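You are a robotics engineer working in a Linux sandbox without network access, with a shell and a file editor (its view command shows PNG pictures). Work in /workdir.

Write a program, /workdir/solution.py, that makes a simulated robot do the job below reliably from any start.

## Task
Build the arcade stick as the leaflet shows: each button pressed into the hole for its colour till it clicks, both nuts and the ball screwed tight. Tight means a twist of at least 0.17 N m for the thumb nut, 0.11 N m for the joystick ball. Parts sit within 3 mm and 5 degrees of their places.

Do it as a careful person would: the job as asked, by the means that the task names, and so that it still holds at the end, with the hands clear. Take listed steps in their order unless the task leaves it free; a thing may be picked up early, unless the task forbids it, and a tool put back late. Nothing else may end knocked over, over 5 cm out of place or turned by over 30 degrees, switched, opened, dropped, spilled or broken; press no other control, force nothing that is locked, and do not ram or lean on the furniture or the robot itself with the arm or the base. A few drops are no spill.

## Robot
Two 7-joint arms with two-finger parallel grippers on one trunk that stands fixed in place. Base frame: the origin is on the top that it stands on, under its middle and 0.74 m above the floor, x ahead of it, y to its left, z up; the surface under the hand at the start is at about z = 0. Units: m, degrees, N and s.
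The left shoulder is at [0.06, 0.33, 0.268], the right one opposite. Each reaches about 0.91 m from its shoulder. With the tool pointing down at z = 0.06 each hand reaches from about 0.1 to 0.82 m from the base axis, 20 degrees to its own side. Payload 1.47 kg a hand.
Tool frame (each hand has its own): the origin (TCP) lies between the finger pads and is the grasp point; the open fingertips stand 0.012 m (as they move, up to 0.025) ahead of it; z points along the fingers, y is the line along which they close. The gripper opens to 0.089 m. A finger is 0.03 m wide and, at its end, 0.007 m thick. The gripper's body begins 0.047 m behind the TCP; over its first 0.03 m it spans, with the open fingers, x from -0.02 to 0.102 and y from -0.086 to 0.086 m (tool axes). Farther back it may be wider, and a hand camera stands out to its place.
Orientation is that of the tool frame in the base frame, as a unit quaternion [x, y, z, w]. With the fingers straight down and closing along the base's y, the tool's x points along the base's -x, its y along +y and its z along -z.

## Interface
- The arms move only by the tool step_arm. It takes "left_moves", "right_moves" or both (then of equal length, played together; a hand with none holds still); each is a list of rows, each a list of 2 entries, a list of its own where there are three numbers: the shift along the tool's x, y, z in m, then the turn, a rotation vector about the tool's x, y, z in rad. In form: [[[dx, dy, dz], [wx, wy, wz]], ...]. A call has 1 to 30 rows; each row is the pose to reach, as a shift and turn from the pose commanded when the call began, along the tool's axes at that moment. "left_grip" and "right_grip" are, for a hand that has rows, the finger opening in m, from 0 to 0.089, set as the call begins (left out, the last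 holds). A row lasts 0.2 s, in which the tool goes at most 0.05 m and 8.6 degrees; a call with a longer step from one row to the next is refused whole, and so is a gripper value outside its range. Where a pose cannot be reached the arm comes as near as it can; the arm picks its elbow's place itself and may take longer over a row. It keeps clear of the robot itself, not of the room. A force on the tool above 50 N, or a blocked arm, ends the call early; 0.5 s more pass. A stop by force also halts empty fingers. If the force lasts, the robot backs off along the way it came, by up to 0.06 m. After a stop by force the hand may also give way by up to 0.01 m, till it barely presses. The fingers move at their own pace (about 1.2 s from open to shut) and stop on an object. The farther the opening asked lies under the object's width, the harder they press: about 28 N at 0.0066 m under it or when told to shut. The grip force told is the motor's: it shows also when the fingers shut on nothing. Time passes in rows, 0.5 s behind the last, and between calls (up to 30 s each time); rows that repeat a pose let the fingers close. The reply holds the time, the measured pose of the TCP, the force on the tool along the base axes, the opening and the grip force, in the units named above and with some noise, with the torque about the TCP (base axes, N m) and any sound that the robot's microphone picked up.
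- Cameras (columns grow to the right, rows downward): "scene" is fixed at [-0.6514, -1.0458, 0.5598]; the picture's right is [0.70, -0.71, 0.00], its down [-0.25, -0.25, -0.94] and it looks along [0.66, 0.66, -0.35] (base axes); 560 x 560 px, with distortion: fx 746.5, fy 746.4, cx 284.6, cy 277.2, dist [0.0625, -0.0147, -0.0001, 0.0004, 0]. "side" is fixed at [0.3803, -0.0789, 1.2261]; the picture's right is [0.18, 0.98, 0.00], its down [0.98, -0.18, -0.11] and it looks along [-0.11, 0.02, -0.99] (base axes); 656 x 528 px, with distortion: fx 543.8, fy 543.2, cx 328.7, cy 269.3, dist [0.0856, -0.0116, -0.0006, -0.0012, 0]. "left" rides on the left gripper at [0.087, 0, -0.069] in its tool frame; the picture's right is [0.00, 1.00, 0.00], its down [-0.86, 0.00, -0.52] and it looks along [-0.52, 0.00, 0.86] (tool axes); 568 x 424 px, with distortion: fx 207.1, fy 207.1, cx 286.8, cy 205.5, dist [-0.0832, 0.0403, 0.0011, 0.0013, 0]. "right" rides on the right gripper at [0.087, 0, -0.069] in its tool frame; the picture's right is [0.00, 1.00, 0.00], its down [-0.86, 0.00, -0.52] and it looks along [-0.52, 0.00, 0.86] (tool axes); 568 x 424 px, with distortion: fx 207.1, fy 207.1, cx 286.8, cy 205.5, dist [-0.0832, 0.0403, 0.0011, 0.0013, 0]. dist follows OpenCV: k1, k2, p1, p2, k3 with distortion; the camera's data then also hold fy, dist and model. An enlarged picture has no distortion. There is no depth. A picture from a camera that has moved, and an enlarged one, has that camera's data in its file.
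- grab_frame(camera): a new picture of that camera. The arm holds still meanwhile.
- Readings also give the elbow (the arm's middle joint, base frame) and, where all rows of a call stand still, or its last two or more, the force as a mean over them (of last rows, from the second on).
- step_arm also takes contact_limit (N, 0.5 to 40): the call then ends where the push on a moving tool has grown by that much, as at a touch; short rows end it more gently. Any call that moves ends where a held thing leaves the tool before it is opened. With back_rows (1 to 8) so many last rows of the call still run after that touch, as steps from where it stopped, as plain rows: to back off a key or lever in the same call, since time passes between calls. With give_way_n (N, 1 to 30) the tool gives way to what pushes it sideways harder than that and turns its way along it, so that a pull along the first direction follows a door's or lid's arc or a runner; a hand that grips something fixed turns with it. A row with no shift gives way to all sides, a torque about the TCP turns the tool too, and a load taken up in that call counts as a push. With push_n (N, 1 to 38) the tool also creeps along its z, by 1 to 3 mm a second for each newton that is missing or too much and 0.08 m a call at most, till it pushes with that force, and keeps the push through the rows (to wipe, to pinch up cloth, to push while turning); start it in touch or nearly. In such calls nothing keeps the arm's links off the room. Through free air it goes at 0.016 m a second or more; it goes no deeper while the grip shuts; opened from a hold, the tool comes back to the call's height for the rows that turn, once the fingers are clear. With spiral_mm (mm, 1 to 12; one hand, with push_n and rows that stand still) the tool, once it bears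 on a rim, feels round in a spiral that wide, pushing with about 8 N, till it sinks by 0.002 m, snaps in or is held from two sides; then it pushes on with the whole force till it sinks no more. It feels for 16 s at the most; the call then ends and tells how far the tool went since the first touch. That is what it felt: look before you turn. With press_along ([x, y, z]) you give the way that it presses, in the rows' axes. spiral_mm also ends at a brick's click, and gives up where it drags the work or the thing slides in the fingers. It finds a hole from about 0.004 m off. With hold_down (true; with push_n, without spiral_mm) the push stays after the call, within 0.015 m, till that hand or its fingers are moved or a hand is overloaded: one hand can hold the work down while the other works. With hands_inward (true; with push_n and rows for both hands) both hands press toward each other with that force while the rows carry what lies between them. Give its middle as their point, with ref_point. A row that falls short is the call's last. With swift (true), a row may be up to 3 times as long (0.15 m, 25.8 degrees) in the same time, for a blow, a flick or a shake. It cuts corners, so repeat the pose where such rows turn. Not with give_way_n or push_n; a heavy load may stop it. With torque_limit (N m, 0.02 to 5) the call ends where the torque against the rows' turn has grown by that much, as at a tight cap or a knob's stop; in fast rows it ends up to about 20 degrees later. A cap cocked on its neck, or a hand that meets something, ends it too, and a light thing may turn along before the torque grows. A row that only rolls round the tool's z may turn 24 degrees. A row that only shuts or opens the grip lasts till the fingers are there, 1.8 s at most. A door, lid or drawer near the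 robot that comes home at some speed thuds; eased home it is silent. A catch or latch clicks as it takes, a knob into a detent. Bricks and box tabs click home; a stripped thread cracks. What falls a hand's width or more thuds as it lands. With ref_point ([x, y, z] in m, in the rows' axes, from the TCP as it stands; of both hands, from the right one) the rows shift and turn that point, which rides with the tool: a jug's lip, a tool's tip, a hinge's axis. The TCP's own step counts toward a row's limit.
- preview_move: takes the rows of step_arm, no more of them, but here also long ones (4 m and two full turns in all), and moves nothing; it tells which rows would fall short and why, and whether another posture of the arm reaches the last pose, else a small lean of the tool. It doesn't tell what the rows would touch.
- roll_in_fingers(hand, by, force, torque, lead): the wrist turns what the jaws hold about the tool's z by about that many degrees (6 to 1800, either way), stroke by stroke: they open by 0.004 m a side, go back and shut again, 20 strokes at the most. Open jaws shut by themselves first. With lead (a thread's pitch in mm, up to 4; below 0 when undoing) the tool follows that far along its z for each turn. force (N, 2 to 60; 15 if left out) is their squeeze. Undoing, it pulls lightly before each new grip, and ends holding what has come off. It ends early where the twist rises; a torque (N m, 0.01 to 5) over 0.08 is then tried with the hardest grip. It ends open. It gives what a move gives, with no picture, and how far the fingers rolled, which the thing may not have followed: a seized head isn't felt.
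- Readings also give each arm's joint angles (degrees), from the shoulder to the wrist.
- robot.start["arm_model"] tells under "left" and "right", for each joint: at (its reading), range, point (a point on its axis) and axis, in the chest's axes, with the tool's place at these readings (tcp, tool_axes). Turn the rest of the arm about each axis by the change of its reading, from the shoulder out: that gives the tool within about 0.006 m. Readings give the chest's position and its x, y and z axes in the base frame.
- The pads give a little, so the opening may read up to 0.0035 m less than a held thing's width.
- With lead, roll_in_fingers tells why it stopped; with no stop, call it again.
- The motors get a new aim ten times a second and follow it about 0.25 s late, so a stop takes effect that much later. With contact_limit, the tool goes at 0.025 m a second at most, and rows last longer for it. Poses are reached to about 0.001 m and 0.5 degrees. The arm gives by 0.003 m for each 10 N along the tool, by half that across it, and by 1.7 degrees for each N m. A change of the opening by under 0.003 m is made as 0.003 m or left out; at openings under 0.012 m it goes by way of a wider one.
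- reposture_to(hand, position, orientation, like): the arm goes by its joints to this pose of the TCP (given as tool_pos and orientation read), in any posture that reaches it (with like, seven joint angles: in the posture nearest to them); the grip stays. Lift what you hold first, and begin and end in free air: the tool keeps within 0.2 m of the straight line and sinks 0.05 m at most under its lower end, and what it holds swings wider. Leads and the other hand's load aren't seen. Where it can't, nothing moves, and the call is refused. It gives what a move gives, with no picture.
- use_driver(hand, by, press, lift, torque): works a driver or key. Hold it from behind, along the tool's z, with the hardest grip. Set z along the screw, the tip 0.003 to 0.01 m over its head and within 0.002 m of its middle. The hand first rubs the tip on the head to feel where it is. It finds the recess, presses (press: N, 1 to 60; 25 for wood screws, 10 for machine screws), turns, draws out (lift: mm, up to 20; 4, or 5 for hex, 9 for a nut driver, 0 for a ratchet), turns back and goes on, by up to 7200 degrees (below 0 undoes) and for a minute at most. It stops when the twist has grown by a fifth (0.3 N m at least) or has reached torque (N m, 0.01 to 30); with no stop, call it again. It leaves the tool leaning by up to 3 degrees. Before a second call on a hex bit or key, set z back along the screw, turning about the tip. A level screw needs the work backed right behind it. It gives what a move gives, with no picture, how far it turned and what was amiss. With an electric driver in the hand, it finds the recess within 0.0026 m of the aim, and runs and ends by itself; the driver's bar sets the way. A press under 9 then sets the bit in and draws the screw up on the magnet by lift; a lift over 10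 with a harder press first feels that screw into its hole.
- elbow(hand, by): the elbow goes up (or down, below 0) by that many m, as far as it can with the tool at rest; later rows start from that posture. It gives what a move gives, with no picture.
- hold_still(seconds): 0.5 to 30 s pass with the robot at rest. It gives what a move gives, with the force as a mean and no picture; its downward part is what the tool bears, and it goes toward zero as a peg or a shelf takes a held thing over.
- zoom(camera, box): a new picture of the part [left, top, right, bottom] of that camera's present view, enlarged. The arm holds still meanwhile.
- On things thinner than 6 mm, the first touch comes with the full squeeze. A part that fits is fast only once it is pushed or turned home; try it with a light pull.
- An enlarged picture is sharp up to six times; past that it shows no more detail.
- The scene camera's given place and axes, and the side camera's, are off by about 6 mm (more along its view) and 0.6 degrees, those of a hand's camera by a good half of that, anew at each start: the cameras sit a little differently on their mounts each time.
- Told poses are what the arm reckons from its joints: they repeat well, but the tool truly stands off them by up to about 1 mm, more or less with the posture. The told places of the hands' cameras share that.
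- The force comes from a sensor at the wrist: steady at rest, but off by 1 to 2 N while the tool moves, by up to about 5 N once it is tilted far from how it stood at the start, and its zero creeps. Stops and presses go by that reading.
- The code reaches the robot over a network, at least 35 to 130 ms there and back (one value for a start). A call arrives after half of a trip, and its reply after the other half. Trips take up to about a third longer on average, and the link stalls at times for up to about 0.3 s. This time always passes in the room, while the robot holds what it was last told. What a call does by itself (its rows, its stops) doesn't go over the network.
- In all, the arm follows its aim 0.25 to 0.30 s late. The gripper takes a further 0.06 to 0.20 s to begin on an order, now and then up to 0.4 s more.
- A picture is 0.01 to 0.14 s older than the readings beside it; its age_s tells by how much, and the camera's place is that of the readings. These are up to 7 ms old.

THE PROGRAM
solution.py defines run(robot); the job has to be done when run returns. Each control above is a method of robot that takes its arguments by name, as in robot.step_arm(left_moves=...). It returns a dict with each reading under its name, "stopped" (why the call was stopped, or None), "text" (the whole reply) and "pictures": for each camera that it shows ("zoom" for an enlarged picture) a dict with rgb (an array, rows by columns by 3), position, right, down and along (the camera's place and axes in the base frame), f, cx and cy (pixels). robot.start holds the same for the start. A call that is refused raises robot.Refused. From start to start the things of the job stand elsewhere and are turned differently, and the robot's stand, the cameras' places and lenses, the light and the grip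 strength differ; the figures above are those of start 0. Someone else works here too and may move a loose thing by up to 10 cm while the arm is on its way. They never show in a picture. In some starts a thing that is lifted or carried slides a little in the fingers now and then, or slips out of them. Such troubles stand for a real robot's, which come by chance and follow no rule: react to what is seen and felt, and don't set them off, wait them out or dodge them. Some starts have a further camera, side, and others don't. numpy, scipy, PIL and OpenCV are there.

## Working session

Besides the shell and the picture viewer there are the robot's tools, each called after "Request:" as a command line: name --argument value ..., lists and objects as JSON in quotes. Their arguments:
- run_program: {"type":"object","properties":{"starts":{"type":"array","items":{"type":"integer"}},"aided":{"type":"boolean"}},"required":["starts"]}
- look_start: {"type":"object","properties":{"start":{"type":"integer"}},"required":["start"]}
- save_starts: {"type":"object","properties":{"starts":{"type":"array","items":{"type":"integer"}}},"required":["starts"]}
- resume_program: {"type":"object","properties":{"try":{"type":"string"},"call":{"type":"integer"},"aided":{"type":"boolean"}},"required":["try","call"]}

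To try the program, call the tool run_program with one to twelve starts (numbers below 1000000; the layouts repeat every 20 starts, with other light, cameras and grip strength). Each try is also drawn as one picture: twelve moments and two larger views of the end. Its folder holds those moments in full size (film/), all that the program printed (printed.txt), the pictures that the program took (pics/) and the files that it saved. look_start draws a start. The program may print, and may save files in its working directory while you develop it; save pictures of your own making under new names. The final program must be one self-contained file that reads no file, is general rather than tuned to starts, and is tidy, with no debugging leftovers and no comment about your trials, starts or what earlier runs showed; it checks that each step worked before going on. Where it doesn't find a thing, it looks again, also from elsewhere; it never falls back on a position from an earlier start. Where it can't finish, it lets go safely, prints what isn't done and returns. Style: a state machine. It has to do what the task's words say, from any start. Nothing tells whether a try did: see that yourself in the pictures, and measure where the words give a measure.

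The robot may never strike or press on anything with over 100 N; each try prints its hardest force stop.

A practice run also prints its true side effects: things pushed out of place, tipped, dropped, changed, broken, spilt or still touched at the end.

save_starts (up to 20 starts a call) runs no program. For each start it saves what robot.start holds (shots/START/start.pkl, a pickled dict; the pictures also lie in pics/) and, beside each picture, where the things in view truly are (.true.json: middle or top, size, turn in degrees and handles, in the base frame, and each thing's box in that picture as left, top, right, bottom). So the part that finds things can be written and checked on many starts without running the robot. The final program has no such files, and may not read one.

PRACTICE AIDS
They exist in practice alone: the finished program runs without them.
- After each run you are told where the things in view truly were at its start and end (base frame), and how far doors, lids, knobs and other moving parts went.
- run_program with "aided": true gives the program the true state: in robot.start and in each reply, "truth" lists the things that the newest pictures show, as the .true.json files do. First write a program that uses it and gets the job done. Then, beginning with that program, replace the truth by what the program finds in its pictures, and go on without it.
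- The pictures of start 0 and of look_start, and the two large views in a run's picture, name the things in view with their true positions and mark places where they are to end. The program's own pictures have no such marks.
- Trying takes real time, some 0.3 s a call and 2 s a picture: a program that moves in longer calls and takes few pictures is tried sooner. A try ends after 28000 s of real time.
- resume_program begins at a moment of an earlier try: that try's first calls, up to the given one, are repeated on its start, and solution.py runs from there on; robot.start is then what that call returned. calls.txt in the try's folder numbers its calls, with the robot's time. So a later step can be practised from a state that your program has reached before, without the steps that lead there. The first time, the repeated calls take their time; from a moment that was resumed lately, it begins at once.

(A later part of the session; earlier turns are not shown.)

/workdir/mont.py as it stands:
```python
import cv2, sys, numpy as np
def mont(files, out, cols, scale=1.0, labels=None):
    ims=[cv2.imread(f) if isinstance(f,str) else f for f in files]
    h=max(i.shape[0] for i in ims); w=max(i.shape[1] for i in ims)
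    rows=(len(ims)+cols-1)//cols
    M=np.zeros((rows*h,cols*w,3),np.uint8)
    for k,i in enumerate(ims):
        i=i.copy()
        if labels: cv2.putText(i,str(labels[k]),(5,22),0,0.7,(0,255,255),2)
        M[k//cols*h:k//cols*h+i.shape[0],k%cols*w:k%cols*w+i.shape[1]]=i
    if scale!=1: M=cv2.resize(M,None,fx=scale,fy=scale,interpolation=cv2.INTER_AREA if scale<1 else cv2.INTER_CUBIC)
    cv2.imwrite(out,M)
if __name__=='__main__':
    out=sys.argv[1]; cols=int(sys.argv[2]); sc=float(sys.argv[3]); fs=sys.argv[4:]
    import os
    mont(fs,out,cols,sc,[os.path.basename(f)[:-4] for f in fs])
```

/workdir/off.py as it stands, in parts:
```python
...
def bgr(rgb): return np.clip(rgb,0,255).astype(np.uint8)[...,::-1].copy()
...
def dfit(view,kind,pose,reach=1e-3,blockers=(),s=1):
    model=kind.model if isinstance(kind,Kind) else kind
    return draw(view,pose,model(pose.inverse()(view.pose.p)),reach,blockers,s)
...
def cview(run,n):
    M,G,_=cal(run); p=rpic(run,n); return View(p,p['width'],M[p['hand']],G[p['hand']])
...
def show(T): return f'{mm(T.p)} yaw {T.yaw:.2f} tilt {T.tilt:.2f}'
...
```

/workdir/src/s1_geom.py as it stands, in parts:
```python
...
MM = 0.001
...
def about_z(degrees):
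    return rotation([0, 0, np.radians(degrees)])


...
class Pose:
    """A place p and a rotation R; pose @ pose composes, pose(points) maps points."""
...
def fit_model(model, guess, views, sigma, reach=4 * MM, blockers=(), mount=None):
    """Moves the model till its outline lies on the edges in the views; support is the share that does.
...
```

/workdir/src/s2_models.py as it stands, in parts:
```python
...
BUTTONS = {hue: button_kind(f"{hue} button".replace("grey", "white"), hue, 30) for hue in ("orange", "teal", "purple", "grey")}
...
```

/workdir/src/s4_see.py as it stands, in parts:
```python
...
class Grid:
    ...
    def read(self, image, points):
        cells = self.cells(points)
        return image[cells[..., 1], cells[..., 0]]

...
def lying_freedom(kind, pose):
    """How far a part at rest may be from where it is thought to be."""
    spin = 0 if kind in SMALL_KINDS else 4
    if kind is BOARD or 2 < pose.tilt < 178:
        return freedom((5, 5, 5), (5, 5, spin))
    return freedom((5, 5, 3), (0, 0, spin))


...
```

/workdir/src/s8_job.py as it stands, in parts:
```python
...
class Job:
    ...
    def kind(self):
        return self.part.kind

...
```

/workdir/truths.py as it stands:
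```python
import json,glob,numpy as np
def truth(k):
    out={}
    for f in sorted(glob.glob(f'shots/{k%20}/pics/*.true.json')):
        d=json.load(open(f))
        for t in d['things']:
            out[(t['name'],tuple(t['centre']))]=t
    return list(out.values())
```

```bash
cd /workdir && n=$(grep -n "TROUBLE carry" runs/034_start85/log.txt | head -1 | cut -d: -f1); sed -n "$((n-8)),+200p" runs/034_start85/log.txt | cut -c1-175 | grep -v "zoom\|grab\|== CHOOSE\|== RECOVER\|prev .$" | head -90
```

```text
#224 294s step r lim=6 p 219.3,186.1,44.5 q 52,34,6,109,54,55,-133 F -1,0,0 w 70.4/0 
#225 296s step r grip=0.043 p 218.3,187.2,47.1 q 52,34,7,109,54,55,-133 F -2,1,4 w 52.0/24 
#226 298s step r lim=12 p 219.7,186.3,56.4 q 52,32,6,110,53,56,-132 F -0,0,-2 w 51.7/24 
>>  fit measure_grip panel [228.3 209.   36.9] yaw -100.8 tilt 0.8 moved [ 0.8  2.1 -3.5] sup 0.92 n 175
== CARRY after #227 
#229 303s step r  p 245.8,-125.5,116.4 q 32,0,-8,142,30,77,-155 F -0,0,0 w 39.6/0 stopped in row 20 (right hand): the held thing left the tool
!! TROUBLE carry the right hand was stopped short: stopped in row 20 (right hand): the held thing left the tool; the commanded pose is now the measured one
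#230 305s step r grip=0.068 p 245.7,-125.2,116.2 q 32,0,-8,142,30,76,-155 F -0,0,0 w 67.7/0 
#231 306s step r  p 245.6,-126.1,140.3 q 32,-3,-8,141,29,80,-153 F -1,0,0 w 67.7/0 
== SEARCH after #231 
#233 308s step r  p 245.4,-125.3,200.4 q 31,-10,-8,137,27,89,-148 F -0,0,0 w 67.7/0 
#234 312s repo r  p 250.3,-100.9,249.7 q 51,-35,-0,145,-0,71,0 F 0,0,0 w 67.7/0 
>>  fit notice_plates panel [248.8 -98.9  64.4] yaw -95.7 tilt 6.7 moved [0.5 0.3 0.1] sup 0.80 n 304
>>  fit notice_plates panel [249.  -98.8  64. ] yaw 84.3 tilt 6.6 moved [-0.4 -0.4 -0.3] sup 0.26 n 101
>>  add panel [248.8 -98.9  64.4] yaw -95.7 tilt 6.7
== APPROACH after #240 panel right cost 2.3 seats False swing 0 from [248.8 -98.9  64.4] yaw -95.7 tilt 6.7 to [227.5 210.2  27.4] yaw -100.6 tilt 0.0
#241 322s step r grip=0.071 p 250.4,-100.9,249.7 q 51,-35,-0,145,-0,71,0 F 0,0,0 w 70.7/0 
#242 326s repo r  p 242.5,-122.5,200.2 q 26,-17,-1,142,28,84,-141 F -0,-0,1 w 70.7/0 
#244 328s step r  p 242.3,-122.5,140.9 q 27,-11,-0,147,29,74,-146 F -1,0,1 w 70.7/0 
== LOCATE after #244 
>>  fit locate panel [248.7 -99.   64.1] yaw -95.6 tilt 6.9 moved [ 0.1 -0.2 -0.3] sup 0.91 n 244
>>  fit locate panel [248.8 -98.7  63.8] yaw 84.4 tilt 6.8 moved [ 0.2  0.1 -0.5] sup 0.20 n 62
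#247 332s step r lim=8 p 242.2,-122.8,106.3 q 27,-6,0,148,30,68,-148 F -1,0,0 w 70.7/0 
>>  fit locate panel [248.6 -98.9  64. ] yaw -95.6 tilt 6.8 moved [-0.1 -0.1 -0.1] sup 0.91 n 463
== PICK after #248 
#249 334s step r lim=6 p 242.3,-122.4,80.8 q 27,-2,0,149,32,63,-151 F -0,-0,0 w 70.7/0 
#250 336s step r grip=0.043 p 242.2,-122.3,81.3 q 27,-2,0,149,32,64,-151 F -0,0,2 w 53.6/28 
#251 338s step r lim=12 p 241.9,-122.7,93.1 q 27,-4,0,149,31,66,-150 F -1,0,-1 w 53.6/28 
>>  fit measure_grip panel [248.6 -99.5  75.5] yaw -95.2 tilt 0.4 moved [ 0.   0.2 -0.5] sup 0.90 n 178
== CARRY after #252 
#254 343s step r  p 218.0,187.4,58.2 q 45,31,17,111,42,48,-122 F -0,0,-2 w 53.6/28 
== SET_DOWN after #254 
#255 345s step r lim=4 p 218.1,187.8,45.3 q 45,33,17,111,42,47,-122 F 0,-0,1 w 53.6/28 stopped in row 1 (right hand): TOUCH
#256 346s step r grip=0.068 p 218.1,187.8,45.3 q 45,33,17,111,42,47,-122 F -0,0,1 w 68.0/0 
#257 348s step r  p 218.2,187.9,125.9 q 44,24,18,111,40,55,-116 F -0,-0,-0 w 68.0/0 
== SEARCH after #257 
#259 351s step r  p 181.9,72.0,200.0 q 38,-5,17,132,44,66,-120 F -1,0,0 w 68.0/0 
#260 355s repo r  p 221.5,-674.2,330.0 q -66,-19,1,120,0,80,0 F -0,0,0 w 68.0/0 
#261 358s repo l  p 271.5,178.5,249.7 q 36,-44,0,150,0,74,0 F -0,0,-0 w 66.5/0 
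>>  fit notice_plates panel [224.5 208.9  28.4] yaw -99.8 tilt 0.0 moved [ 0.3 -0.3  0.1] sup 0.86 n 328
>>  fit notice_plates panel [224.4 208.9  28.2] yaw 80.2 tilt 0.0 moved [-0.4  0.4 -0.2] sup 0.30 n 112
>>  add panel [224.5 208.9  28.4] yaw -99.8 tilt 0.0
== APPROACH after #266 panel right cost 2.5 seats True swing 0 from [224.5 208.9  28.4] yaw -99.8 tilt 0.0 to [ 249.9 -101.7   49.6] yaw -90.5 tilt 0.0
#267 365s repo l  p 439.1,347.8,330.1 q -2,-19,-0,120,-0,80,0 F -0,0,0 w 66.5/0 
#268 367s step r grip=0.071 p 220.3,-674.1,329.8 q -66,-19,1,120,0,80,-0 F -0,0,-0 w 70.7/0 
#269 370s repo r  p 247.2,-126.3,199.8 q 23,-10,0,137,28,90,-148 F -1,1,0 w 70.7/0 
#271 372s step r  p 247.1,-127.1,125.6 q 23,-2,1,142,29,78,-154 F -0,0,0 w 70.7/0 
>>  fit measure_case case [ 249.7 -101.5   -0.6] yaw -90.5 tilt 0.0 moved [-0.2 -0.1 -0.6] sup 0.94 n 115
#273 375s step r lim=8 p 247.0,-126.6,84.4 q 23,5,1,143,31,71,-157 F -1,0,1 w 70.7/0 
>>  fit sight_studs case [ 250.  -101.1   -0.5] yaw -90.4 tilt 0.1 moved [-0.4  0.3  0.1] sup 0.86 n 148
#278 377s step r  p 247.0,-126.2,199.9 q 22,-10,1,137,28,90,-148 F -1,0,0 w 70.7/0 
#279 378s repo r  p 182.9,71.5,199.9 q 46,-2,6,131,48,70,-126 F -1,0,0 w 70.7/0 
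#281 381s step r  p 217.9,184.8,104.3 q 53,27,5,110,51,60,-128 F -1,0,-0 w 70.7/0 
== LOCATE after #281 
>>  fit locate panel [226.9 209.2  28. ] yaw -100.5 tilt 0.0 moved [-0.7  2.3 -0.4] sup 0.90 n 226
>>  fit locate panel [226.7 208.7  27.3] yaw 79.5 tilt 0.0 moved [ 0.1 -2.1 -1.1] sup 0.25 n 72
#284 385s step r lim=8 p 220.2,185.8,69.1 q 52,31,6,110,53,57,-131 F -1,0,0 w 70.7/0 
>>  fit locate panel [227.  209.4  27.9] yaw -100.5 tilt 0.0 moved [-0.2  0.  -0.1] sup 0.86 n 421
== PICK after #285 
#286 388s step r lim=6 p 219.8,185.0,43.5 q 52,34,7,109,54,55,-133 F -1,-0,0 w 70.7/0 
#287 389s step r grip=0.043 p 218.7,186.8,46.6 q 52,34,7,109,54,55,-133 F -2,0,4 w 52.4/25 
#288 391s step r lim=12 p 219.9,185.3,55.6 q 52,32,7,110,53,56,-132 F -0,0,-2 w 52.0/24 
>>  fit measure_grip panel [228.3 208.3  36.6] yaw -100.6 tilt 0.6 moved [ 0.6  1.8 -2.9] sup 0.93 n 177
== CARRY after #289 
#291 396s step r  p 245.3,-125.7,116.5 q 32,-0,-8,142,30,76,-155 F -1,0,-1 w 52.0/24 
== ALIGN after #291 
#292 398s step r  p 245.3,-125.6,116.4 q 32,-0,-8,142,30,76,-155 F -0,0,-1 w 52.0/24 
>>  fit measure_grip panel [ 249.5 -101.3   97.7] yaw -90.5 tilt 0.1 moved [-0.1  0.1  0. ] sup 0.92 n 218
#296 399s step r  p 245.3,-125.5,113.7 q 32,0,-8,142,30,76,-155 F -1,0,-2 w 52.0/24 
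#297 401s step r  p 245.5,-125.3,87.0 q 32,4,-7,143,32,72,-158 F -1,0,-1 w 52.0/24 
>>  fit measure_grip panel [ 249.8 -101.    68.4] yaw -90.6 tilt 0.1 moved [-0.   0.   0.2] sup 0.93 n 218
#301 402s step r  p 245.6,-125.2,84.8 q 32,5,-7,143,32,72,-158 F -1,0,-2 w 52.0/24 
== LOWER after #301 
#302 404s step r  p 245.7,-125.1,84.9 q 32,5,-7,143,32,72,-158 F -1,0,-2 w 52.0/24 
#303 405s step r  p 245.6,-125.3,83.6 q 32,5,-7,143,32,72,-158 F -0,0,-1 w 52.0/24 
#304 406s step r  p 245.4,-125.2,82.2 q 32,5,-7,143,32,72,-158 F -0,-0,-1 w 52.0/24 
#305 407s step r  p 245.3,-124.8,81.4 q 32,5,-7,143,32,71,-158 F 0,-0,-1 w 52.0/24 
#306 409s step r  p 245.4,-125.1,80.0 q 32,6,-7,143,32,71,-159 F -0,-0,-1 w 52.0/24 
#307 410s step r  p 245.4,-125.1,79.7 q 32,6,-7,143,32,71,-159 F 0,-0,-1 w 52.0/24 
#308 411s step r  p 245.3,-125.4,77.9 q 32,6,-7,143,32,71,-159 F -0,-0,-1 w 52.0/24 
#309 413s step r lim=4 p 246.0,-125.2,68.8 q 32,8,-7,143,33,70,-160 F -0,0,1 w 52.0/24 stopped in row 2 (right hand): TOUCH
== CHECK after #309 foot [-0.1  0.3  0.7]
#310 414s step r grip=0.068 p 246.0,-125.2,68.8 q 32,8,-7,143,33,70,-160 F -1,0,0 w 68.3/0 
#311 416s step r  p 245.4,-125.5,148.8 q 31,-4,-7,141,29,81,-152 F -0,0,1 w 68.3/0 
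>>  fit check panel [ 250.2 -101.6   49.5] yaw -90.6 tilt 0.1 moved [0.6 0.2 0. ] sup 0.97 n 255
== APPROACH after #312 thumb nut left cost 2.5 seats True swing 0.0 from [485.9  -5.1  -1.8] yaw 15.0 tilt 0.0 to [312.7  20.   49.4] yaw -150.5 tilt 0.0
#314 418s step r  p 245.7,-125.4,199.9 q 30,-10,-7,137,28,89,-148 F -1,1,-0 w 68.3/0 
#315 422s repo r  p 220.7,-674.7,330.3 q -65,-19,0,119,0,80,-0 F 0,0,0 w 68.3/0 
#316 424s step l grip=0.0445 p 439.4,348.8,330.2 q -2,-19,-0,119,-0,80,-0 F 0,0,-0 w 44.4/0 
#317 428s repo l  p 390.2,69.7,199.7 q 35,-7,3,130,1,58,-127 F 0,0,0 w 44.4/0 
```

```bash
cd /workdir && n=$(grep -n "TROUBLE locate the teal" runs/034_start85/log.txt | head -1 | cut -d: -f1); sed -n "$((n-14)),+260p" runs/034_start85/log.txt | cut -c1-190 | grep -v "zoom\|== CHOOSE\|== RECOVER\|prev .$\|grab" | head -100
```

```text
#627 1094s step r  p 278.6,-188.5,200.0 q 16,-43,15,156,11,67,-51 F 0,-0,-0 w 31.3/0 
#628 1095s step r grip=0.053 p 278.5,-188.5,199.9 q 16,-43,15,156,11,67,-51 F 0,-0,-0 w 53.2/0 
#629 1097s repo r  p 219.4,-124.2,200.0 q 49,-13,1,135,2,88,4 F 0,0,0 w 53.2/0 
#631 1100s step r  p 133.5,-235.2,126.1 q 48,-38,1,167,2,81,2 F 0,0,-0 w 53.2/0 
== LOCATE after #631 
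>>  fit locate teal button [ 130.  -241.4   -2.2] yaw -135.0 tilt 0.0 moved [-2.   1.8 -0.5] sup 0.65 n 53
#635 1105s step r lim=8 p 136.0,-235.6,70.4 q 48,-27,1,171,2,66,2 F 0,0,0 w 53.2/0 
>>  fit locate teal button [ 130.3 -240.8   -1.4] yaw -135.0 tilt 0.0 moved [-0.6 -0.2  0.7] sup 0.40 n 68
!! TROUBLE locate the teal button is not where it was
#637 1107s step r  p 135.9,-235.4,130.8 q 48,-38,-0,166,2,82,3 F 0,0,-0 w 53.2/0 
== SEARCH after #637 
#639 1110s step r  p 222.8,-127.2,199.7 q 48,-13,1,135,2,88,3 F 1,0,-0 w 53.2/0 
#640 1111s repo r  p 217.6,-123.4,199.5 q 51,-43,1,157,1,65,-1 F 0,-0,-0 w 53.2/0 
>>  add teal button [ 128.  -241.1   -2.1] yaw 0.0 tilt 0.0
== APPROACH after #643 teal button right cost 12.2 seats False swing 0.0 from [ 128.  -241.1   -2.1] yaw -60.0 tilt 0.0 to [430. -80.   0.] yaw -76.2 tilt 0.0
#644 1123s repo r  p 203.3,-113.0,199.7 q 73,-23,2,145,-20,81,-38 F 1,-0,-1 w 53.2/0 
#645 prev r right hand would fall short: row 10 (row 10: the arm would meet the robot's body; short by 0.068 m and 0.0 degrees; another posture of the arm reaches the last pose)
#646 prev r right hand would fall short: row 11 (row 11: the arm would meet the robot's body; short by 0.068 m and 0.0 degrees; another posture of the arm reaches the last pose)
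#647 1125s repo r  p 123.7,-234.0,199.4 q 65,-61,21,164,-4,96,-47 F 1,0,-0 w 53.2/0 
#648 prev r right hand would fall short: row 3 (row 3: the arm would meet the robot's body; short by 0.068 m and 0.0 degrees; another posture of the arm reaches the last pose)
#649 prev r right hand would fall short: row 17 (row 17: the arm would meet the robot's body; short by 0.068 m and 0.0 degrees; another posture of the arm reaches the last pose)
!! TROUBLE approach the right arm finds no way to its place
#650 1126s step r  p 123.9,-233.6,205.0 q 65,-61,21,164,-4,97,-48 F 1,0,-0 w 53.2/0 
== APPROACH after #650 teal button left cost 13.1 seats False swing 0.0 from [ 128.  -241.1   -2.1] yaw -135.0 tilt 0.0 to [430. -80.   0.] yaw -91.2 tilt 0.0
#652 1130s step r  p 203.0,-112.5,204.8 q 52,-26,21,145,-14,79,-45 F 1,-0,-0 w 53.2/0 
#653 1134s repo r  p 219.9,-674.8,330.2 q -66,-19,1,119,0,80,-0 F 1,-0,0 w 53.2/0 
#654 1136s step l grip=0.053 p 438.7,350.9,329.4 q -3,-20,-0,120,0,79,0 F 0,1,-1 w 53.2/0 
#655 1138s repo l  p 114.6,-86.3,200.0 q 70,-16,2,144,40,44,90 F 1,-0,-3 w 53.2/0 
#657 1141s step l  p 133.8,-235.4,125.6 q 71,18,5,117,43,36,88 F 1,-0,-3 w 53.2/0 
== LOCATE after #657 
>>  fit locate teal button [ 128.7 -241.7   -2.2] yaw -135.0 tilt 0.0 moved [ 0.   0.9 -0.1] sup 0.65 n 53
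#661 1147s step l lim=8 p 134.5,-235.3,70.2 q 70,25,8,117,48,30,81 F 1,0,-3 w 53.2/0 
>>  fit locate teal button [ 129.4 -240.8   -0.9] yaw -135.0 tilt 0.0 moved [-1.2 -0.1  1.3] sup 0.42 n 71
!! TROUBLE locate the teal button is not where it was
#663 1149s step l  p 135.2,-235.8,130.7 q 71,18,6,117,42,37,89 F 1,-0,-3 w 53.2/0 
== SEARCH after #663 
#665 1152s step l  p 114.9,-86.3,199.9 q 70,-16,2,144,40,44,90 F 1,-0,-3 w 53.2/0 
#666 1155s repo l  p 439.5,348.4,329.9 q -2,-19,-0,120,-0,80,0 F 0,1,-1 w 53.2/0 
#667 1158s repo r  p 217.3,-123.0,199.8 q 52,-42,1,157,1,65,-1 F 1,-0,-0 w 53.2/0 
>>  add teal button [ 128.2 -240.9   -1.9] yaw 0.0 tilt 0.0
== APPROACH after #670 teal button left cost 14.0 seats False swing 0.0 from [ 128.2 -240.9   -1.9] yaw 135.0 tilt 0.0 to [430. -80.   0.] yaw 73.8 tilt 0.0
#671 1173s repo r  p 220.3,-675.3,330.3 q -66,-19,1,120,0,80,-1 F 0,0,-1 w 53.2/0 
#672 reposture_to left REFUSED it found no way there; nothing moved
#673 reposture_to left REFUSED it found no way there; nothing moved
!! TROUBLE approach the left arm finds no way to its place
#674 1174s step l  p 439.6,347.9,335.2 q -2,-19,-0,119,-0,81,0 F 0,1,-1 w 53.2/0 
== APPROACH after #674 teal button left cost 14.7 seats False swing 0.0 from [ 128.2 -240.9   -1.9] yaw 30.0 tilt 0.0 to [430. -80.   0.] yaw 73.8 tilt 0.0
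#675 1179s repo l  p 119.6,-85.6,199.8 q 45,-2,10,138,65,72,-134 F 3,-1,-4 w 53.2/0 
#677 1181s step l  p 141.0,-232.9,119.3 q 51,30,14,110,66,61,-132 F 3,-1,-4 w 53.2/0 
== LOCATE after #677 
>>  fit locate teal button [ 130.4 -238.5    0.6] yaw 30.0 tilt 0.0 moved [3.1 1.  2.5] sup 0.85 n 56
#680 1187s step l lim=8 p 143.6,-231.1,67.4 q 50,37,15,108,67,58,-137 F 3,-1,-4 w 53.2/0 
>>  fit locate teal button [ 130.6 -238.8    0.2] yaw 30.0 tilt 0.0 moved [ 0.1 -0.4 -0.4] sup 0.70 n 92
== PICK after #681 
#682 1189s step l lim=6 p 143.3,-230.6,56.4 q 52,38,13,108,68,58,-139 F 2,-1,-4 w 53.2/0 stopped in row 1 (left hand): TOUCH
!! TROUBLE pick the fingers met something on their way to the teal button
#683 1190s step l  p 143.7,-230.9,116.2 q 51,31,14,110,66,61,-133 F 3,-1,-4 w 53.2/0 
== SEARCH after #683 
#685 1193s step l  p 122.8,-85.9,199.5 q 42,-2,12,138,65,73,-134 F 3,-1,-4 w 53.2/0 
#686 1196s repo l  p 439.4,348.2,330.3 q -3,-19,0,119,0,80,-0 F 0,1,-1 w 53.2/0 
#687 1200s repo r  p 217.5,-123.5,199.7 q 52,-43,1,157,1,65,-1 F 1,0,-0 w 53.2/0 
>>  add teal button [ 128.4 -240.8   -1.9] yaw 0.0 tilt 0.0
== APPROACH after #690 teal button right cost 15.2 seats False swing 0.0 from [ 128.4 -240.8   -1.9] yaw -135.0 tilt 0.0 to [430. -80.   0.] yaw -76.2 tilt 0.0
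#691 1212s repo r  p 220.2,-125.3,200.2 q 49,-13,1,135,2,88,4 F 0,1,-0 w 53.2/0 
#693 1215s step r  p 134.5,-234.7,125.7 q 48,-38,1,166,2,81,3 F 0,0,-0 w 53.2/0 
== LOCATE after #693 
>>  fit locate teal button [ 130.  -241.4   -2.4] yaw -135.0 tilt 0.0 moved [-0.7  1.5 -0.5] sup 0.63 n 52
#697 1221s step r lim=8 p 136.3,-235.3,70.0 q 47,-27,1,171,2,66,2 F 0,0,0 w 53.2/0 
>>  fit locate teal button [ 130.6 -240.5   -1.3] yaw -135.0 tilt 0.0 moved [-1.1 -0.3  1.1] sup 0.36 n 62
!! TROUBLE locate the teal button is not where it was
#699 1223s step r  p 135.9,-235.3,130.8 q 48,-38,0,166,2,82,3 F 0,0,-0 w 53.2/0 
== SEARCH after #699 
#701 1226s step r  p 222.8,-127.1,199.9 q 48,-13,1,135,2,88,4 F -0,-0,-0 w 53.2/0 
#702 1227s repo r  p 218.1,-123.6,199.7 q 51,-42,1,157,1,65,-1 F 1,-0,-0 w 53.2/0 
>>  add teal button [ 128.3 -241.1   -2.2] yaw 0.0 tilt 0.0
== APPROACH after #705 teal button right cost 15.6 seats False swing 0.0 from [ 128.3 -241.1   -2.2] yaw -60.0 tilt 0.0 to [430. -80.   0.] yaw -76.2 tilt 0.0
#706 1240s repo r  p 203.6,-113.4,200.0 q 73,-23,2,145,-20,81,-38 F 1,-0,0 w 53.2/0 
#707 prev r right hand would fall short: row 10 (row 10: the arm would meet the robot's body; short by 0.068 m and 0.0 degrees; another posture of the arm reaches the last pose)
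#708 prev r right hand would fall short: row 11 (row 11: the arm would meet the robot's body; short by 0.068 m and 0.0 degrees; another posture of the arm reaches the last pose)
#709 1242s repo r  p 124.3,-234.0,199.4 q 65,-61,21,164,-4,96,-47 F 1,0,-0 w 53.2/0 
#710 prev r right hand would fall short: row 3 (row 3: the arm would meet the robot's body; short by 0.068 m and 0.0 degrees; another posture of the arm reaches the last pose)
#711 prev r right hand would fall short: row 17 (row 17: the arm would meet the robot's body; short by 0.068 m and 0.0 degrees; another posture of the arm reaches the last pose)
!! TROUBLE approach the right arm finds no way to its place
#712 1244s step r  p 124.2,-233.8,204.7 q 65,-61,20,164,-4,96,-47 F 1,0,-1 w 53.2/0 
== APPROACH after #712 teal button right cost 15.7 seats False swing 0.0 from [ 128.3 -241.1   -2.2] yaw 165.0 tilt 0.0 to [430. -80.   0.] yaw -76.2 tilt 0.0
#714 1248s step r  p 203.8,-113.5,205.0 q 52,-26,21,145,-14,79,-46 F 1,0,-0 w 53.2/0 
#715 1250s repo r  p 232.4,-135.8,200.2 q 28,-24,2,145,21,81,37 F 0,-0,0 w 53.2/0 
#716 prev r right hand would fall short: row 10 (row 10: the arm would meet the robot's body; short by 0.07 m and 0.0 degrees; no clear posture reaches the last pose from here)
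#717 prev r right hand would fall short: row 11 (row 11: the arm would meet the robot's body; short by 0.07 m and 0.0 degrees; no clear posture reaches the last pose from here)
#718 1252s repo r  p 136.6,-243.4,200.1 q 28,-58,-11,164,9,97,38 F 0,0,0 w 53.2/0 
#719 prev r right hand would fall short: row 3 (row 3: the arm would meet the robot's body; short by 0.07 m and 0.0 degrees; no clear posture reaches the last pose from here)
#720 prev r right hand would fall short: row 17 (row 17: the arm would meet the robot's body; short by 0.07 m and 0.0 degrees; no clear posture reaches the last pose from here)
!! TROUBLE approach the right arm finds no way to its place
#721 1253s step r  p 136.4,-243.5,205.1 q 28,-58,-11,163,9,98,39 F 0,-0,-0 w 53.2/0 
== APPROACH after #721 teal button left cost 16.0 seats False swing 0.0 from [ 128.3 -241.1   -2.2] yaw -60.0 tilt 0.0 to [430. -80.   0.] yaw -91.2 tilt 0.0
#723 1257s step r  p 232.6,-135.4,204.9 q 36,-24,-6,145,19,81,40 F -0,-0,0 w 53.2/0 
#724 1260s repo r  p 220.2,-674.5,330.1 q -66,-19,1,119,1,80,-1 F 0,-0,-0 w 53.2/0 
#725 1264s repo l  p 106.4,-87.2,199.8 q 85,-22,1,154,-31,24,-128 F 1,-1,-1 w 53.2/0 
#726 prev l left hand would fall short: row 10 (row 10: the arm would meet the robot's body; short by 0.067 m and 0.0 degrees; another posture of the arm reaches the last pose)
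#727 prev l left hand would fall short: row 11 (row 11: the arm would meet the robot's body; short by 0.067 m and 0.0 degrees; another posture of the arm reaches the last pose)
```

```bash
cd /workdir && cat > t1.py <<'EOF'
exec(open('off.py').read())
run='034_start85'; kind=BUTTONS['teal']
P=Pose([.1303,-.2408,-.0014],about_z(-135))
vs=[cview(run,n) for n in (634,636)]
ims=[bgr(cview(run,632).rgb)]
for v in vs:
    f=fit_model(kind.model,P,[v],lying_freedom(kind,P),4*MM); print(show(f.pose),f.support,f.count); ims.append(dfit(v,kind,f.pose))
f=fit_model(kind.model,P,vs,lying_freedom(kind,P),2.5*MM); print(show(f.pose),f.support)
ims+=[bgr(cview(run,678).rgb)]+[dfit(v,kind,f.pose) for v in vs]
mont(ims,'my/a.png',3,1)
EOF
python3 t1.py
```

```text
[ 130.01 -241.45   -2.23] yaw -135.00 tilt 0.00 0.6341463414634146 52
[ 131.65 -239.1    -0.62] yaw -135.00 tilt 0.00 0.25555555555555554 23
[ 130.41 -240.69   -1.38] yaw -135.00 tilt 0.00 0.38953488372093026
```

View /workdir/my/a.png

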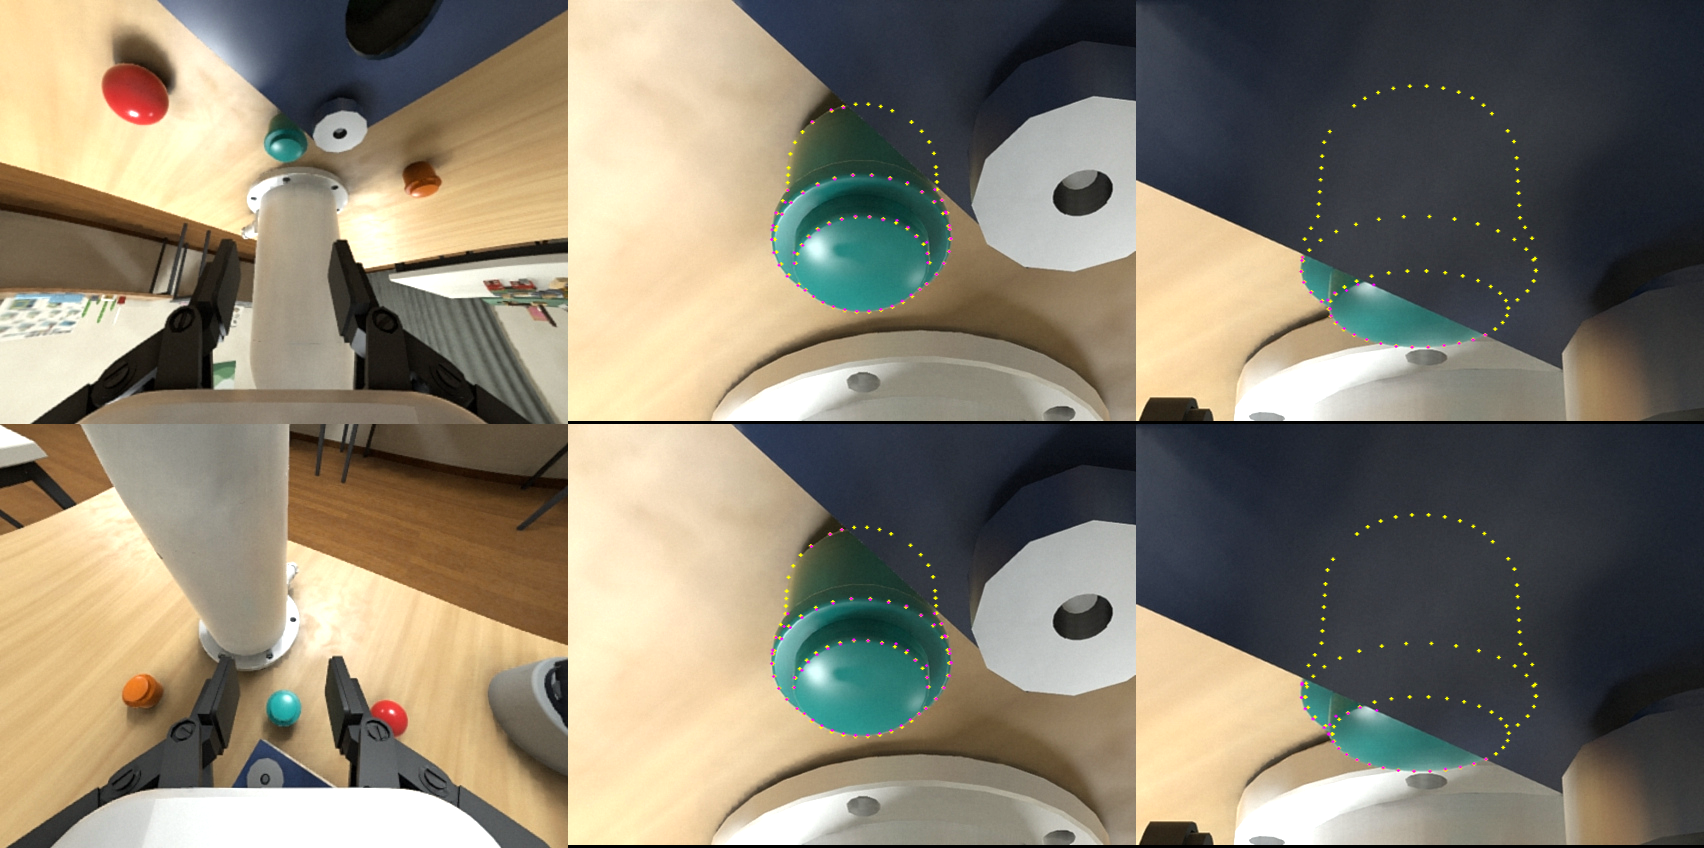

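```bash
cd /workdir && grep -B7 "TROUBLE approach" runs/034_start86/log.txt | cut -c1-230;  n=$(grep -n "TROUBLE carry" runs/034_start86/log.txt | head -1 | cut -d: -f1); sed -n "$((n-4)),+135p" runs/034_start86/log.txt | cut -c1-185 | grep -v "zoom\|== CHOOSE\|== RECOVER\|prev .$\|grab" | head -100
```

```text
>>  fit check joystick [242.3 285.7   8.5] yaw -90.3 tilt 0.0 moved [0.3 0.5 0. ] sup 0.87 n 78
== CHOOSE after #147 
== APPROACH after #147 panel left cost 5.1 seats True swing -60 from [165.4 555.2  28.7] yaw -89.6 tilt 0.0 to [249.6 201.   50.5] yaw -90.2 tilt 0.0
#148 prev l
#149 180s step l  p 312.6,267.4,200.3 q 64,-58,-41,155,-35,78,137 F 0,0,-0 w 66.3/0 
#150 182s step l grip=0.0365 p 312.2,267.2,200.3 q 64,-58,-41,155,-35,78,137 F 0,0,-0 w 36.3/0 
#151 reposture_to left REFUSED it found no way there; nothing moved
!! TROUBLE approach the left arm finds no way to its place
>>  fit measure_grip start button [ 230.8 -173.2    3.1] yaw 120.0 tilt 1.4 moved [ 1.2  0.5 -2.6] sup 0.90 n 43
== CARRY after #354 
#356 683s step l  p 293.5,15.0,56.8 q 58,4,-4,145,1,31,9 F 1,-1,-0 w 0.0/20 stopped in row 14 (left hand): the held thing left the tool
!! TROUBLE carry the left hand was stopped short: stopped in row 14 (left hand): the held thing left the tool; the commanded pose is now the measured one
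#357 685s step l grip=0.0255 p 293.6,15.1,56.8 q 58,4,-4,145,1,31,9 F 0,-0,-0 w 26.1/0 
#358 686s step l  p 293.4,14.8,116.8 q 57,-5,-4,142,-0,42,10 F -0,-1,-1 w 26.1/0 
== SEARCH after #358 
#360 688s step l  p 293.6,15.1,200.3 q 56,-13,-3,136,-1,57,10 F 0,-1,-1 w 26.1/0 
#361 689s repo l  p 292.6,15.2,200.0 q 52,-13,1,136,0,58,-0 F 0,-0,-0 w 26.1/0 
>>  add start button [274.   -6.9  10.8] yaw 60.1 tilt 86.6
== APPROACH after #365 start button left cost 15.3 seats False swing 0.0 from [274.   -6.9  10.8] yaw 59.7 tilt 86.6 to [450. 240.   0.] yaw 60.0 tilt 0.0
#366 696s step l grip=0.047 p 292.5,15.2,200.0 q 52,-13,1,136,0,58,-0 F 0,-1,-1 w 46.9/0 
#367 700s repo l  p 293.0,26.0,200.1 q 24,-8,-1,145,63,74,-135 F 0,-2,-2 w 46.9/0 
#369 701s step l  p 292.7,25.4,115.4 q 24,5,-0,145,69,67,-148 F 0,-2,-2 w 46.9/0 
== LOCATE after #369 
>>  fit locate start button [274.6  -7.1   7.2] yaw 59.3 tilt 81.7 moved [ 3.6 -0.6 -0.1] sup 0.90 n 60
#374 707s step l lim=8 p 293.8,23.1,60.0 q 26,14,1,143,71,60,-153 F 0,-2,-2 w 46.9/0 
>>  fit locate start button [274.6  -7.1   7.5] yaw 59.3 tilt 81.3 moved [-0.3 -0.   0. ] sup 0.89 n 118
== PICK after #375 
#376 709s step l lim=6 p 294.7,22.7,51.6 q 26,15,2,143,71,59,-154 F 0,-2,-2 w 46.9/0 stopped in row 1 (left hand): TOUCH
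!! TROUBLE pick the fingers met something on their way to the start button
#377 710s step l  p 293.1,23.8,111.4 q 25,4,1,145,66,63,-144 F 0,-2,-2 w 46.9/0 
== SEARCH after #377 
#379 712s step l  p 293.1,23.8,199.4 q 24,-9,1,144,60,71,-131 F 0,-2,-2 w 46.9/0 
#380 715s repo l  p 273.9,-6.8,200.2 q 53,-12,5,134,1,57,-1 F 0,-0,-1 w 46.9/0 
>>  add start button [273.9  -5.9   8.6] yaw 40.1 tilt 84.2
== APPROACH after #384 start button left cost 12.5 seats False swing 0.0 from [273.9  -5.9   8.6] yaw -121.2 tilt 84.2 to [450. 240.   0.] yaw 90.0 tilt 0.0
#385 724s repo l  p 285.4,13.5,199.6 q 50,-14,4,136,1,57,112 F 0,-0,-0 w 46.9/0 
#387 726s step l  p 285.8,13.9,121.0 q 49,-6,5,143,1,43,112 F 0,-1,-0 w 46.9/0 
== LOCATE after #387 
>>  fit locate start button [274.3  -8.8   8.5] yaw -121.3 tilt 82.8 moved [ 0.1  1.9 -2.3] sup 0.88 n 82
#392 731s step l lim=8 p 286.0,9.9,65.6 q 49,3,6,144,-3,34,116 F 0,-1,-0 w 46.9/0 
>>  fit locate start button [274.5  -7.9  10.4] yaw -121.3 tilt 82.1 moved [ 1.8 -0.3  1.2] sup 0.75 n 135
== PICK after #393 
#394 734s step l lim=6 p 285.5,10.4,33.1 q 49,8,6,145,-6,28,118 F 0,-0,-0 w 46.9/0 
#395 736s step l grip=0.0 p 285.5,10.4,33.2 q 49,8,6,145,-6,28,118 F 0,0,-0 w 27.1/28 
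#396 737s step l lim=12 p 285.8,10.4,40.0 q 49,7,6,145,-5,29,118 F 0,-0,-1 w 27.1/28 
>>  fit measure_grip start button [273.8  -8.3  17. ] yaw -121.8 tilt 82.4 moved [-0.6 -0.3 -0.4] sup 0.81 n 63
>>  fit measure_grip start button [273.8  -8.2  17. ] yaw -121.8 tilt 82.3 moved [-0.5 -0.3 -0.3] sup 0.81 n 63
== CARRY after #397 
#399 742s step l  p 371.9,104.1,58.9 q 42,-1,-5,155,-118,20,141 F -1,-0,0 w 27.1/28 
#400 748s step l  p 429.7,231.9,64.7 q -86,80,58,128,-166,-24,54 F -2,-2,0 w 27.1/28 
#401 750s step l  p 429.3,246.9,51.7 q -79,81,52,118,-161,-38,45 F -1,-2,-0 w 27.1/28 the left wrist leant on something, up to 40 N stopped in row 5 (left hand): the arm was blocked
!! TROUBLE carry the left hand was stopped short: stopped in row 5 (left hand): the arm was blocked; the commanded pose is now the measured one
#402 751s step l lim=8 p 429.6,247.1,58.0 q -80,80,52,119,-161,-38,45 F -2,-2,-1 w 27.1/28 
== CARRY after #402 
#403 prev l left hand would fall short: row 10, 11, 12, 13 (row 10: joint 5, 6 at its end (1 is at the shoulder); short by 0.009 m and 8.0 degrees; another posture of the arm reaches th
#404 prev l left hand would fall short: row 10, 11, 12, 13 (row 10: joint 5, 6 at its end (1 is at the shoulder); short by 0.007 m and 8.0 degrees; another posture of the arm reaches th
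#405 prev l left hand would fall short: row 10, 11, 12, 13, 14 (row 10: joint 5, 6 at its end (1 is at the shoulder); short by 0.005 m and 7.0 degrees; another posture of the arm reache
#407 753s step l  p 431.8,246.9,54.3 q -78,79,50,118,-157,-38,41 F -2,-2,-0 w 27.1/28 the left wrist leant on something, up to 59 N hardest press of base, trunk or arm so far: 55 N stop
!! TROUBLE carry the left hand was stopped short: stopped in row 2 (left hand): the arm was blocked (hand on something outside); the commanded pose is now the measured one
#408 754s step l lim=8 p 431.5,246.8,59.7 q -78,78,51,119,-157,-38,41 F -1,-2,-0 w 27.1/28 hardest press of base, trunk or arm so far: 55 N
== CARRY after #408 
#410 755s step l  p 434.3,246.8,55.8 q -76,78,49,118,-154,-39,37 F -1,-2,-0 w 27.1/28 the left wrist leant on something, up to 43 N hardest press of base, trunk or arm so far: 55 N stop
!! TROUBLE carry the left hand was stopped short: stopped in row 3 (left hand): the arm was blocked (hand on something outside); the commanded pose is now the measured one
#411 756s step l lim=8 p 433.9,246.9,61.3 q -77,77,50,119,-154,-39,38 F -2,-2,-1 w 27.1/28 the left wrist leant on something, up to 5 N hardest press of base, trunk or arm so far: 55 N
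== SET_DOWN after #411 
#412 758s step l lim=4 p 435.7,247.1,56.0 q -76,78,49,118,-153,-39,36 F -2,-2,-0 w 27.1/28 the left wrist leant on something, up to 53 N hardest press of base, trunk or arm so far: 55 N
#413 759s step l grip=0.0341 p 434.3,246.6,56.0 q -76,78,49,118,-153,-39,36 F -2,-2,-0 w 33.7/0 hardest press of base, trunk or arm so far: 55 N
#414 761s step l  p 434.4,246.6,100.1 q -78,71,52,123,-150,-40,38 F -1,-2,-0 w 33.7/0 hardest press of base, trunk or arm so far: 55 N
== SEARCH after #414 
#416 762s step l  p 435.2,246.8,199.7 q -84,58,65,127,-144,-44,47 F -2,-2,-0 w 33.7/0 hardest press of base, trunk or arm so far: 55 N
#417 766s repo l  p 442.1,230.0,200.4 q 14,-12,0,135,0,58,0 F -0,-1,-0 w 33.7/0 hardest press of base, trunk or arm so far: 55 N
>>  add start button [438.5 230.8   8.9] yaw 59.7 tilt 83.5
== APPROACH after #420 start button left cost 10.4 seats False swing 0.0 from [438.5 230.8   8.9] yaw -127.9 tilt 83.5 to [450. 240.   0.] yaw -105.0 tilt 0.0
#421 777s step l grip=0.047 p 441.7,230.3,200.3 q 14,-12,0,135,0,58,0 F 0,-0,-0 w 46.5/0 hardest press of base, trunk or arm so far: 55 N
#422 779s repo l  p 419.6,263.8,200.2 q 4,-3,-8,126,22,79,40 F 0,-1,-1 w 46.9/0 hardest press of base, trunk or arm so far: 55 N
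#424 781s step l  p 458.8,255.9,118.2 q 5,11,-7,123,26,68,36 F -0,-1,-1 w 46.5/0 hardest press of base, trunk or arm so far: 55 N
== LOCATE after #424 
>>  add ball [540.  -55.7   0.3] yaw 0.0 tilt 0.0
>>  fit locate start button [439.2 229.7  10.1] yaw -127.9 tilt 82.1 moved [ 1.2  1.2 -0.3] sup 1.00 n 79
#432 788s step l lim=8 p 459.1,254.5,64.4 q 6,17,-6,125,28,60,33 F -0,-1,-1 w 46.5/0 hardest press of base, trunk or arm so far: 55 N
>>  fit locate start button [439.6 230.4  11. ] yaw -127.9 tilt 82.2 moved [ 0.8 -0.1  1. ] sup 0.90 n 137
== PICK after #433 
#434 790s step l lim=6 p 458.9,255.2,31.0 q 5,21,-5,126,29,56,30 F 0,-1,-1 w 46.5/0 hardest press of base, trunk or arm so far: 55 N
#435 792s step l grip=0.0 p 459.0,255.3,31.0 q 5,21,-5,126,29,56,30 F -0,-1,-1 w 26.7/28 hardest press of base, trunk or arm so far: 55 N
#436 793s step l lim=12 p 459.0,255.0,38.0 q 5,20,-5,126,29,57,31 F 0,-1,-2 w 26.7/27 hardest press of base, trunk or arm so far: 55 N
>>  fit measure_grip start button [438.9 230.5  17.5] yaw -127.6 tilt 82.3 moved [-0.4 -0.6 -0. ] sup 0.94 n 59
>>  fit measure_grip start button [439.1 230.8  18.4] yaw -127.5 tilt 83.9 moved [ 0.3 -0.6  0.4] sup 0.94 n 59
== CARRY after #437 
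#439 799s step l  p 438.9,234.9,47.5 q 24,6,-3,145,-38,33,119 F 0,0,0 w 26.7/28 hardest press of base, trunk or arm so far: 55 N
#440 801s step l  p 446.9,224.5,47.8 q 40,24,-1,128,-52,68,152 F 1,-0,1 w 26.7/28 hardest press of base, trunk or arm so far: 55 N
== SET_DOWN after #440 
#441 803s step l lim=4 p 447.0,224.3,33.3 q 40,26,-1,127,-53,67,153 F 0,-0,2 w 26.7/28 hardest press of base, trunk or arm so far: 55 N stopped in row 2 (left hand): TOUCH
#442 804s step l grip=0.0337 p 446.9,224.5,33.3 q 40,26,-1,127,-53,67,153 F 1,-0,1 w 33.7/0 hardest press of base, trunk or arm so far: 55 N
#443 806s step l  p 446.5,224.4,78.0 q 40,20,-1,128,-51,70,149 F 1,-0,1 w 33.7/0 hardest press of base, trunk or arm so far: 55 N
```

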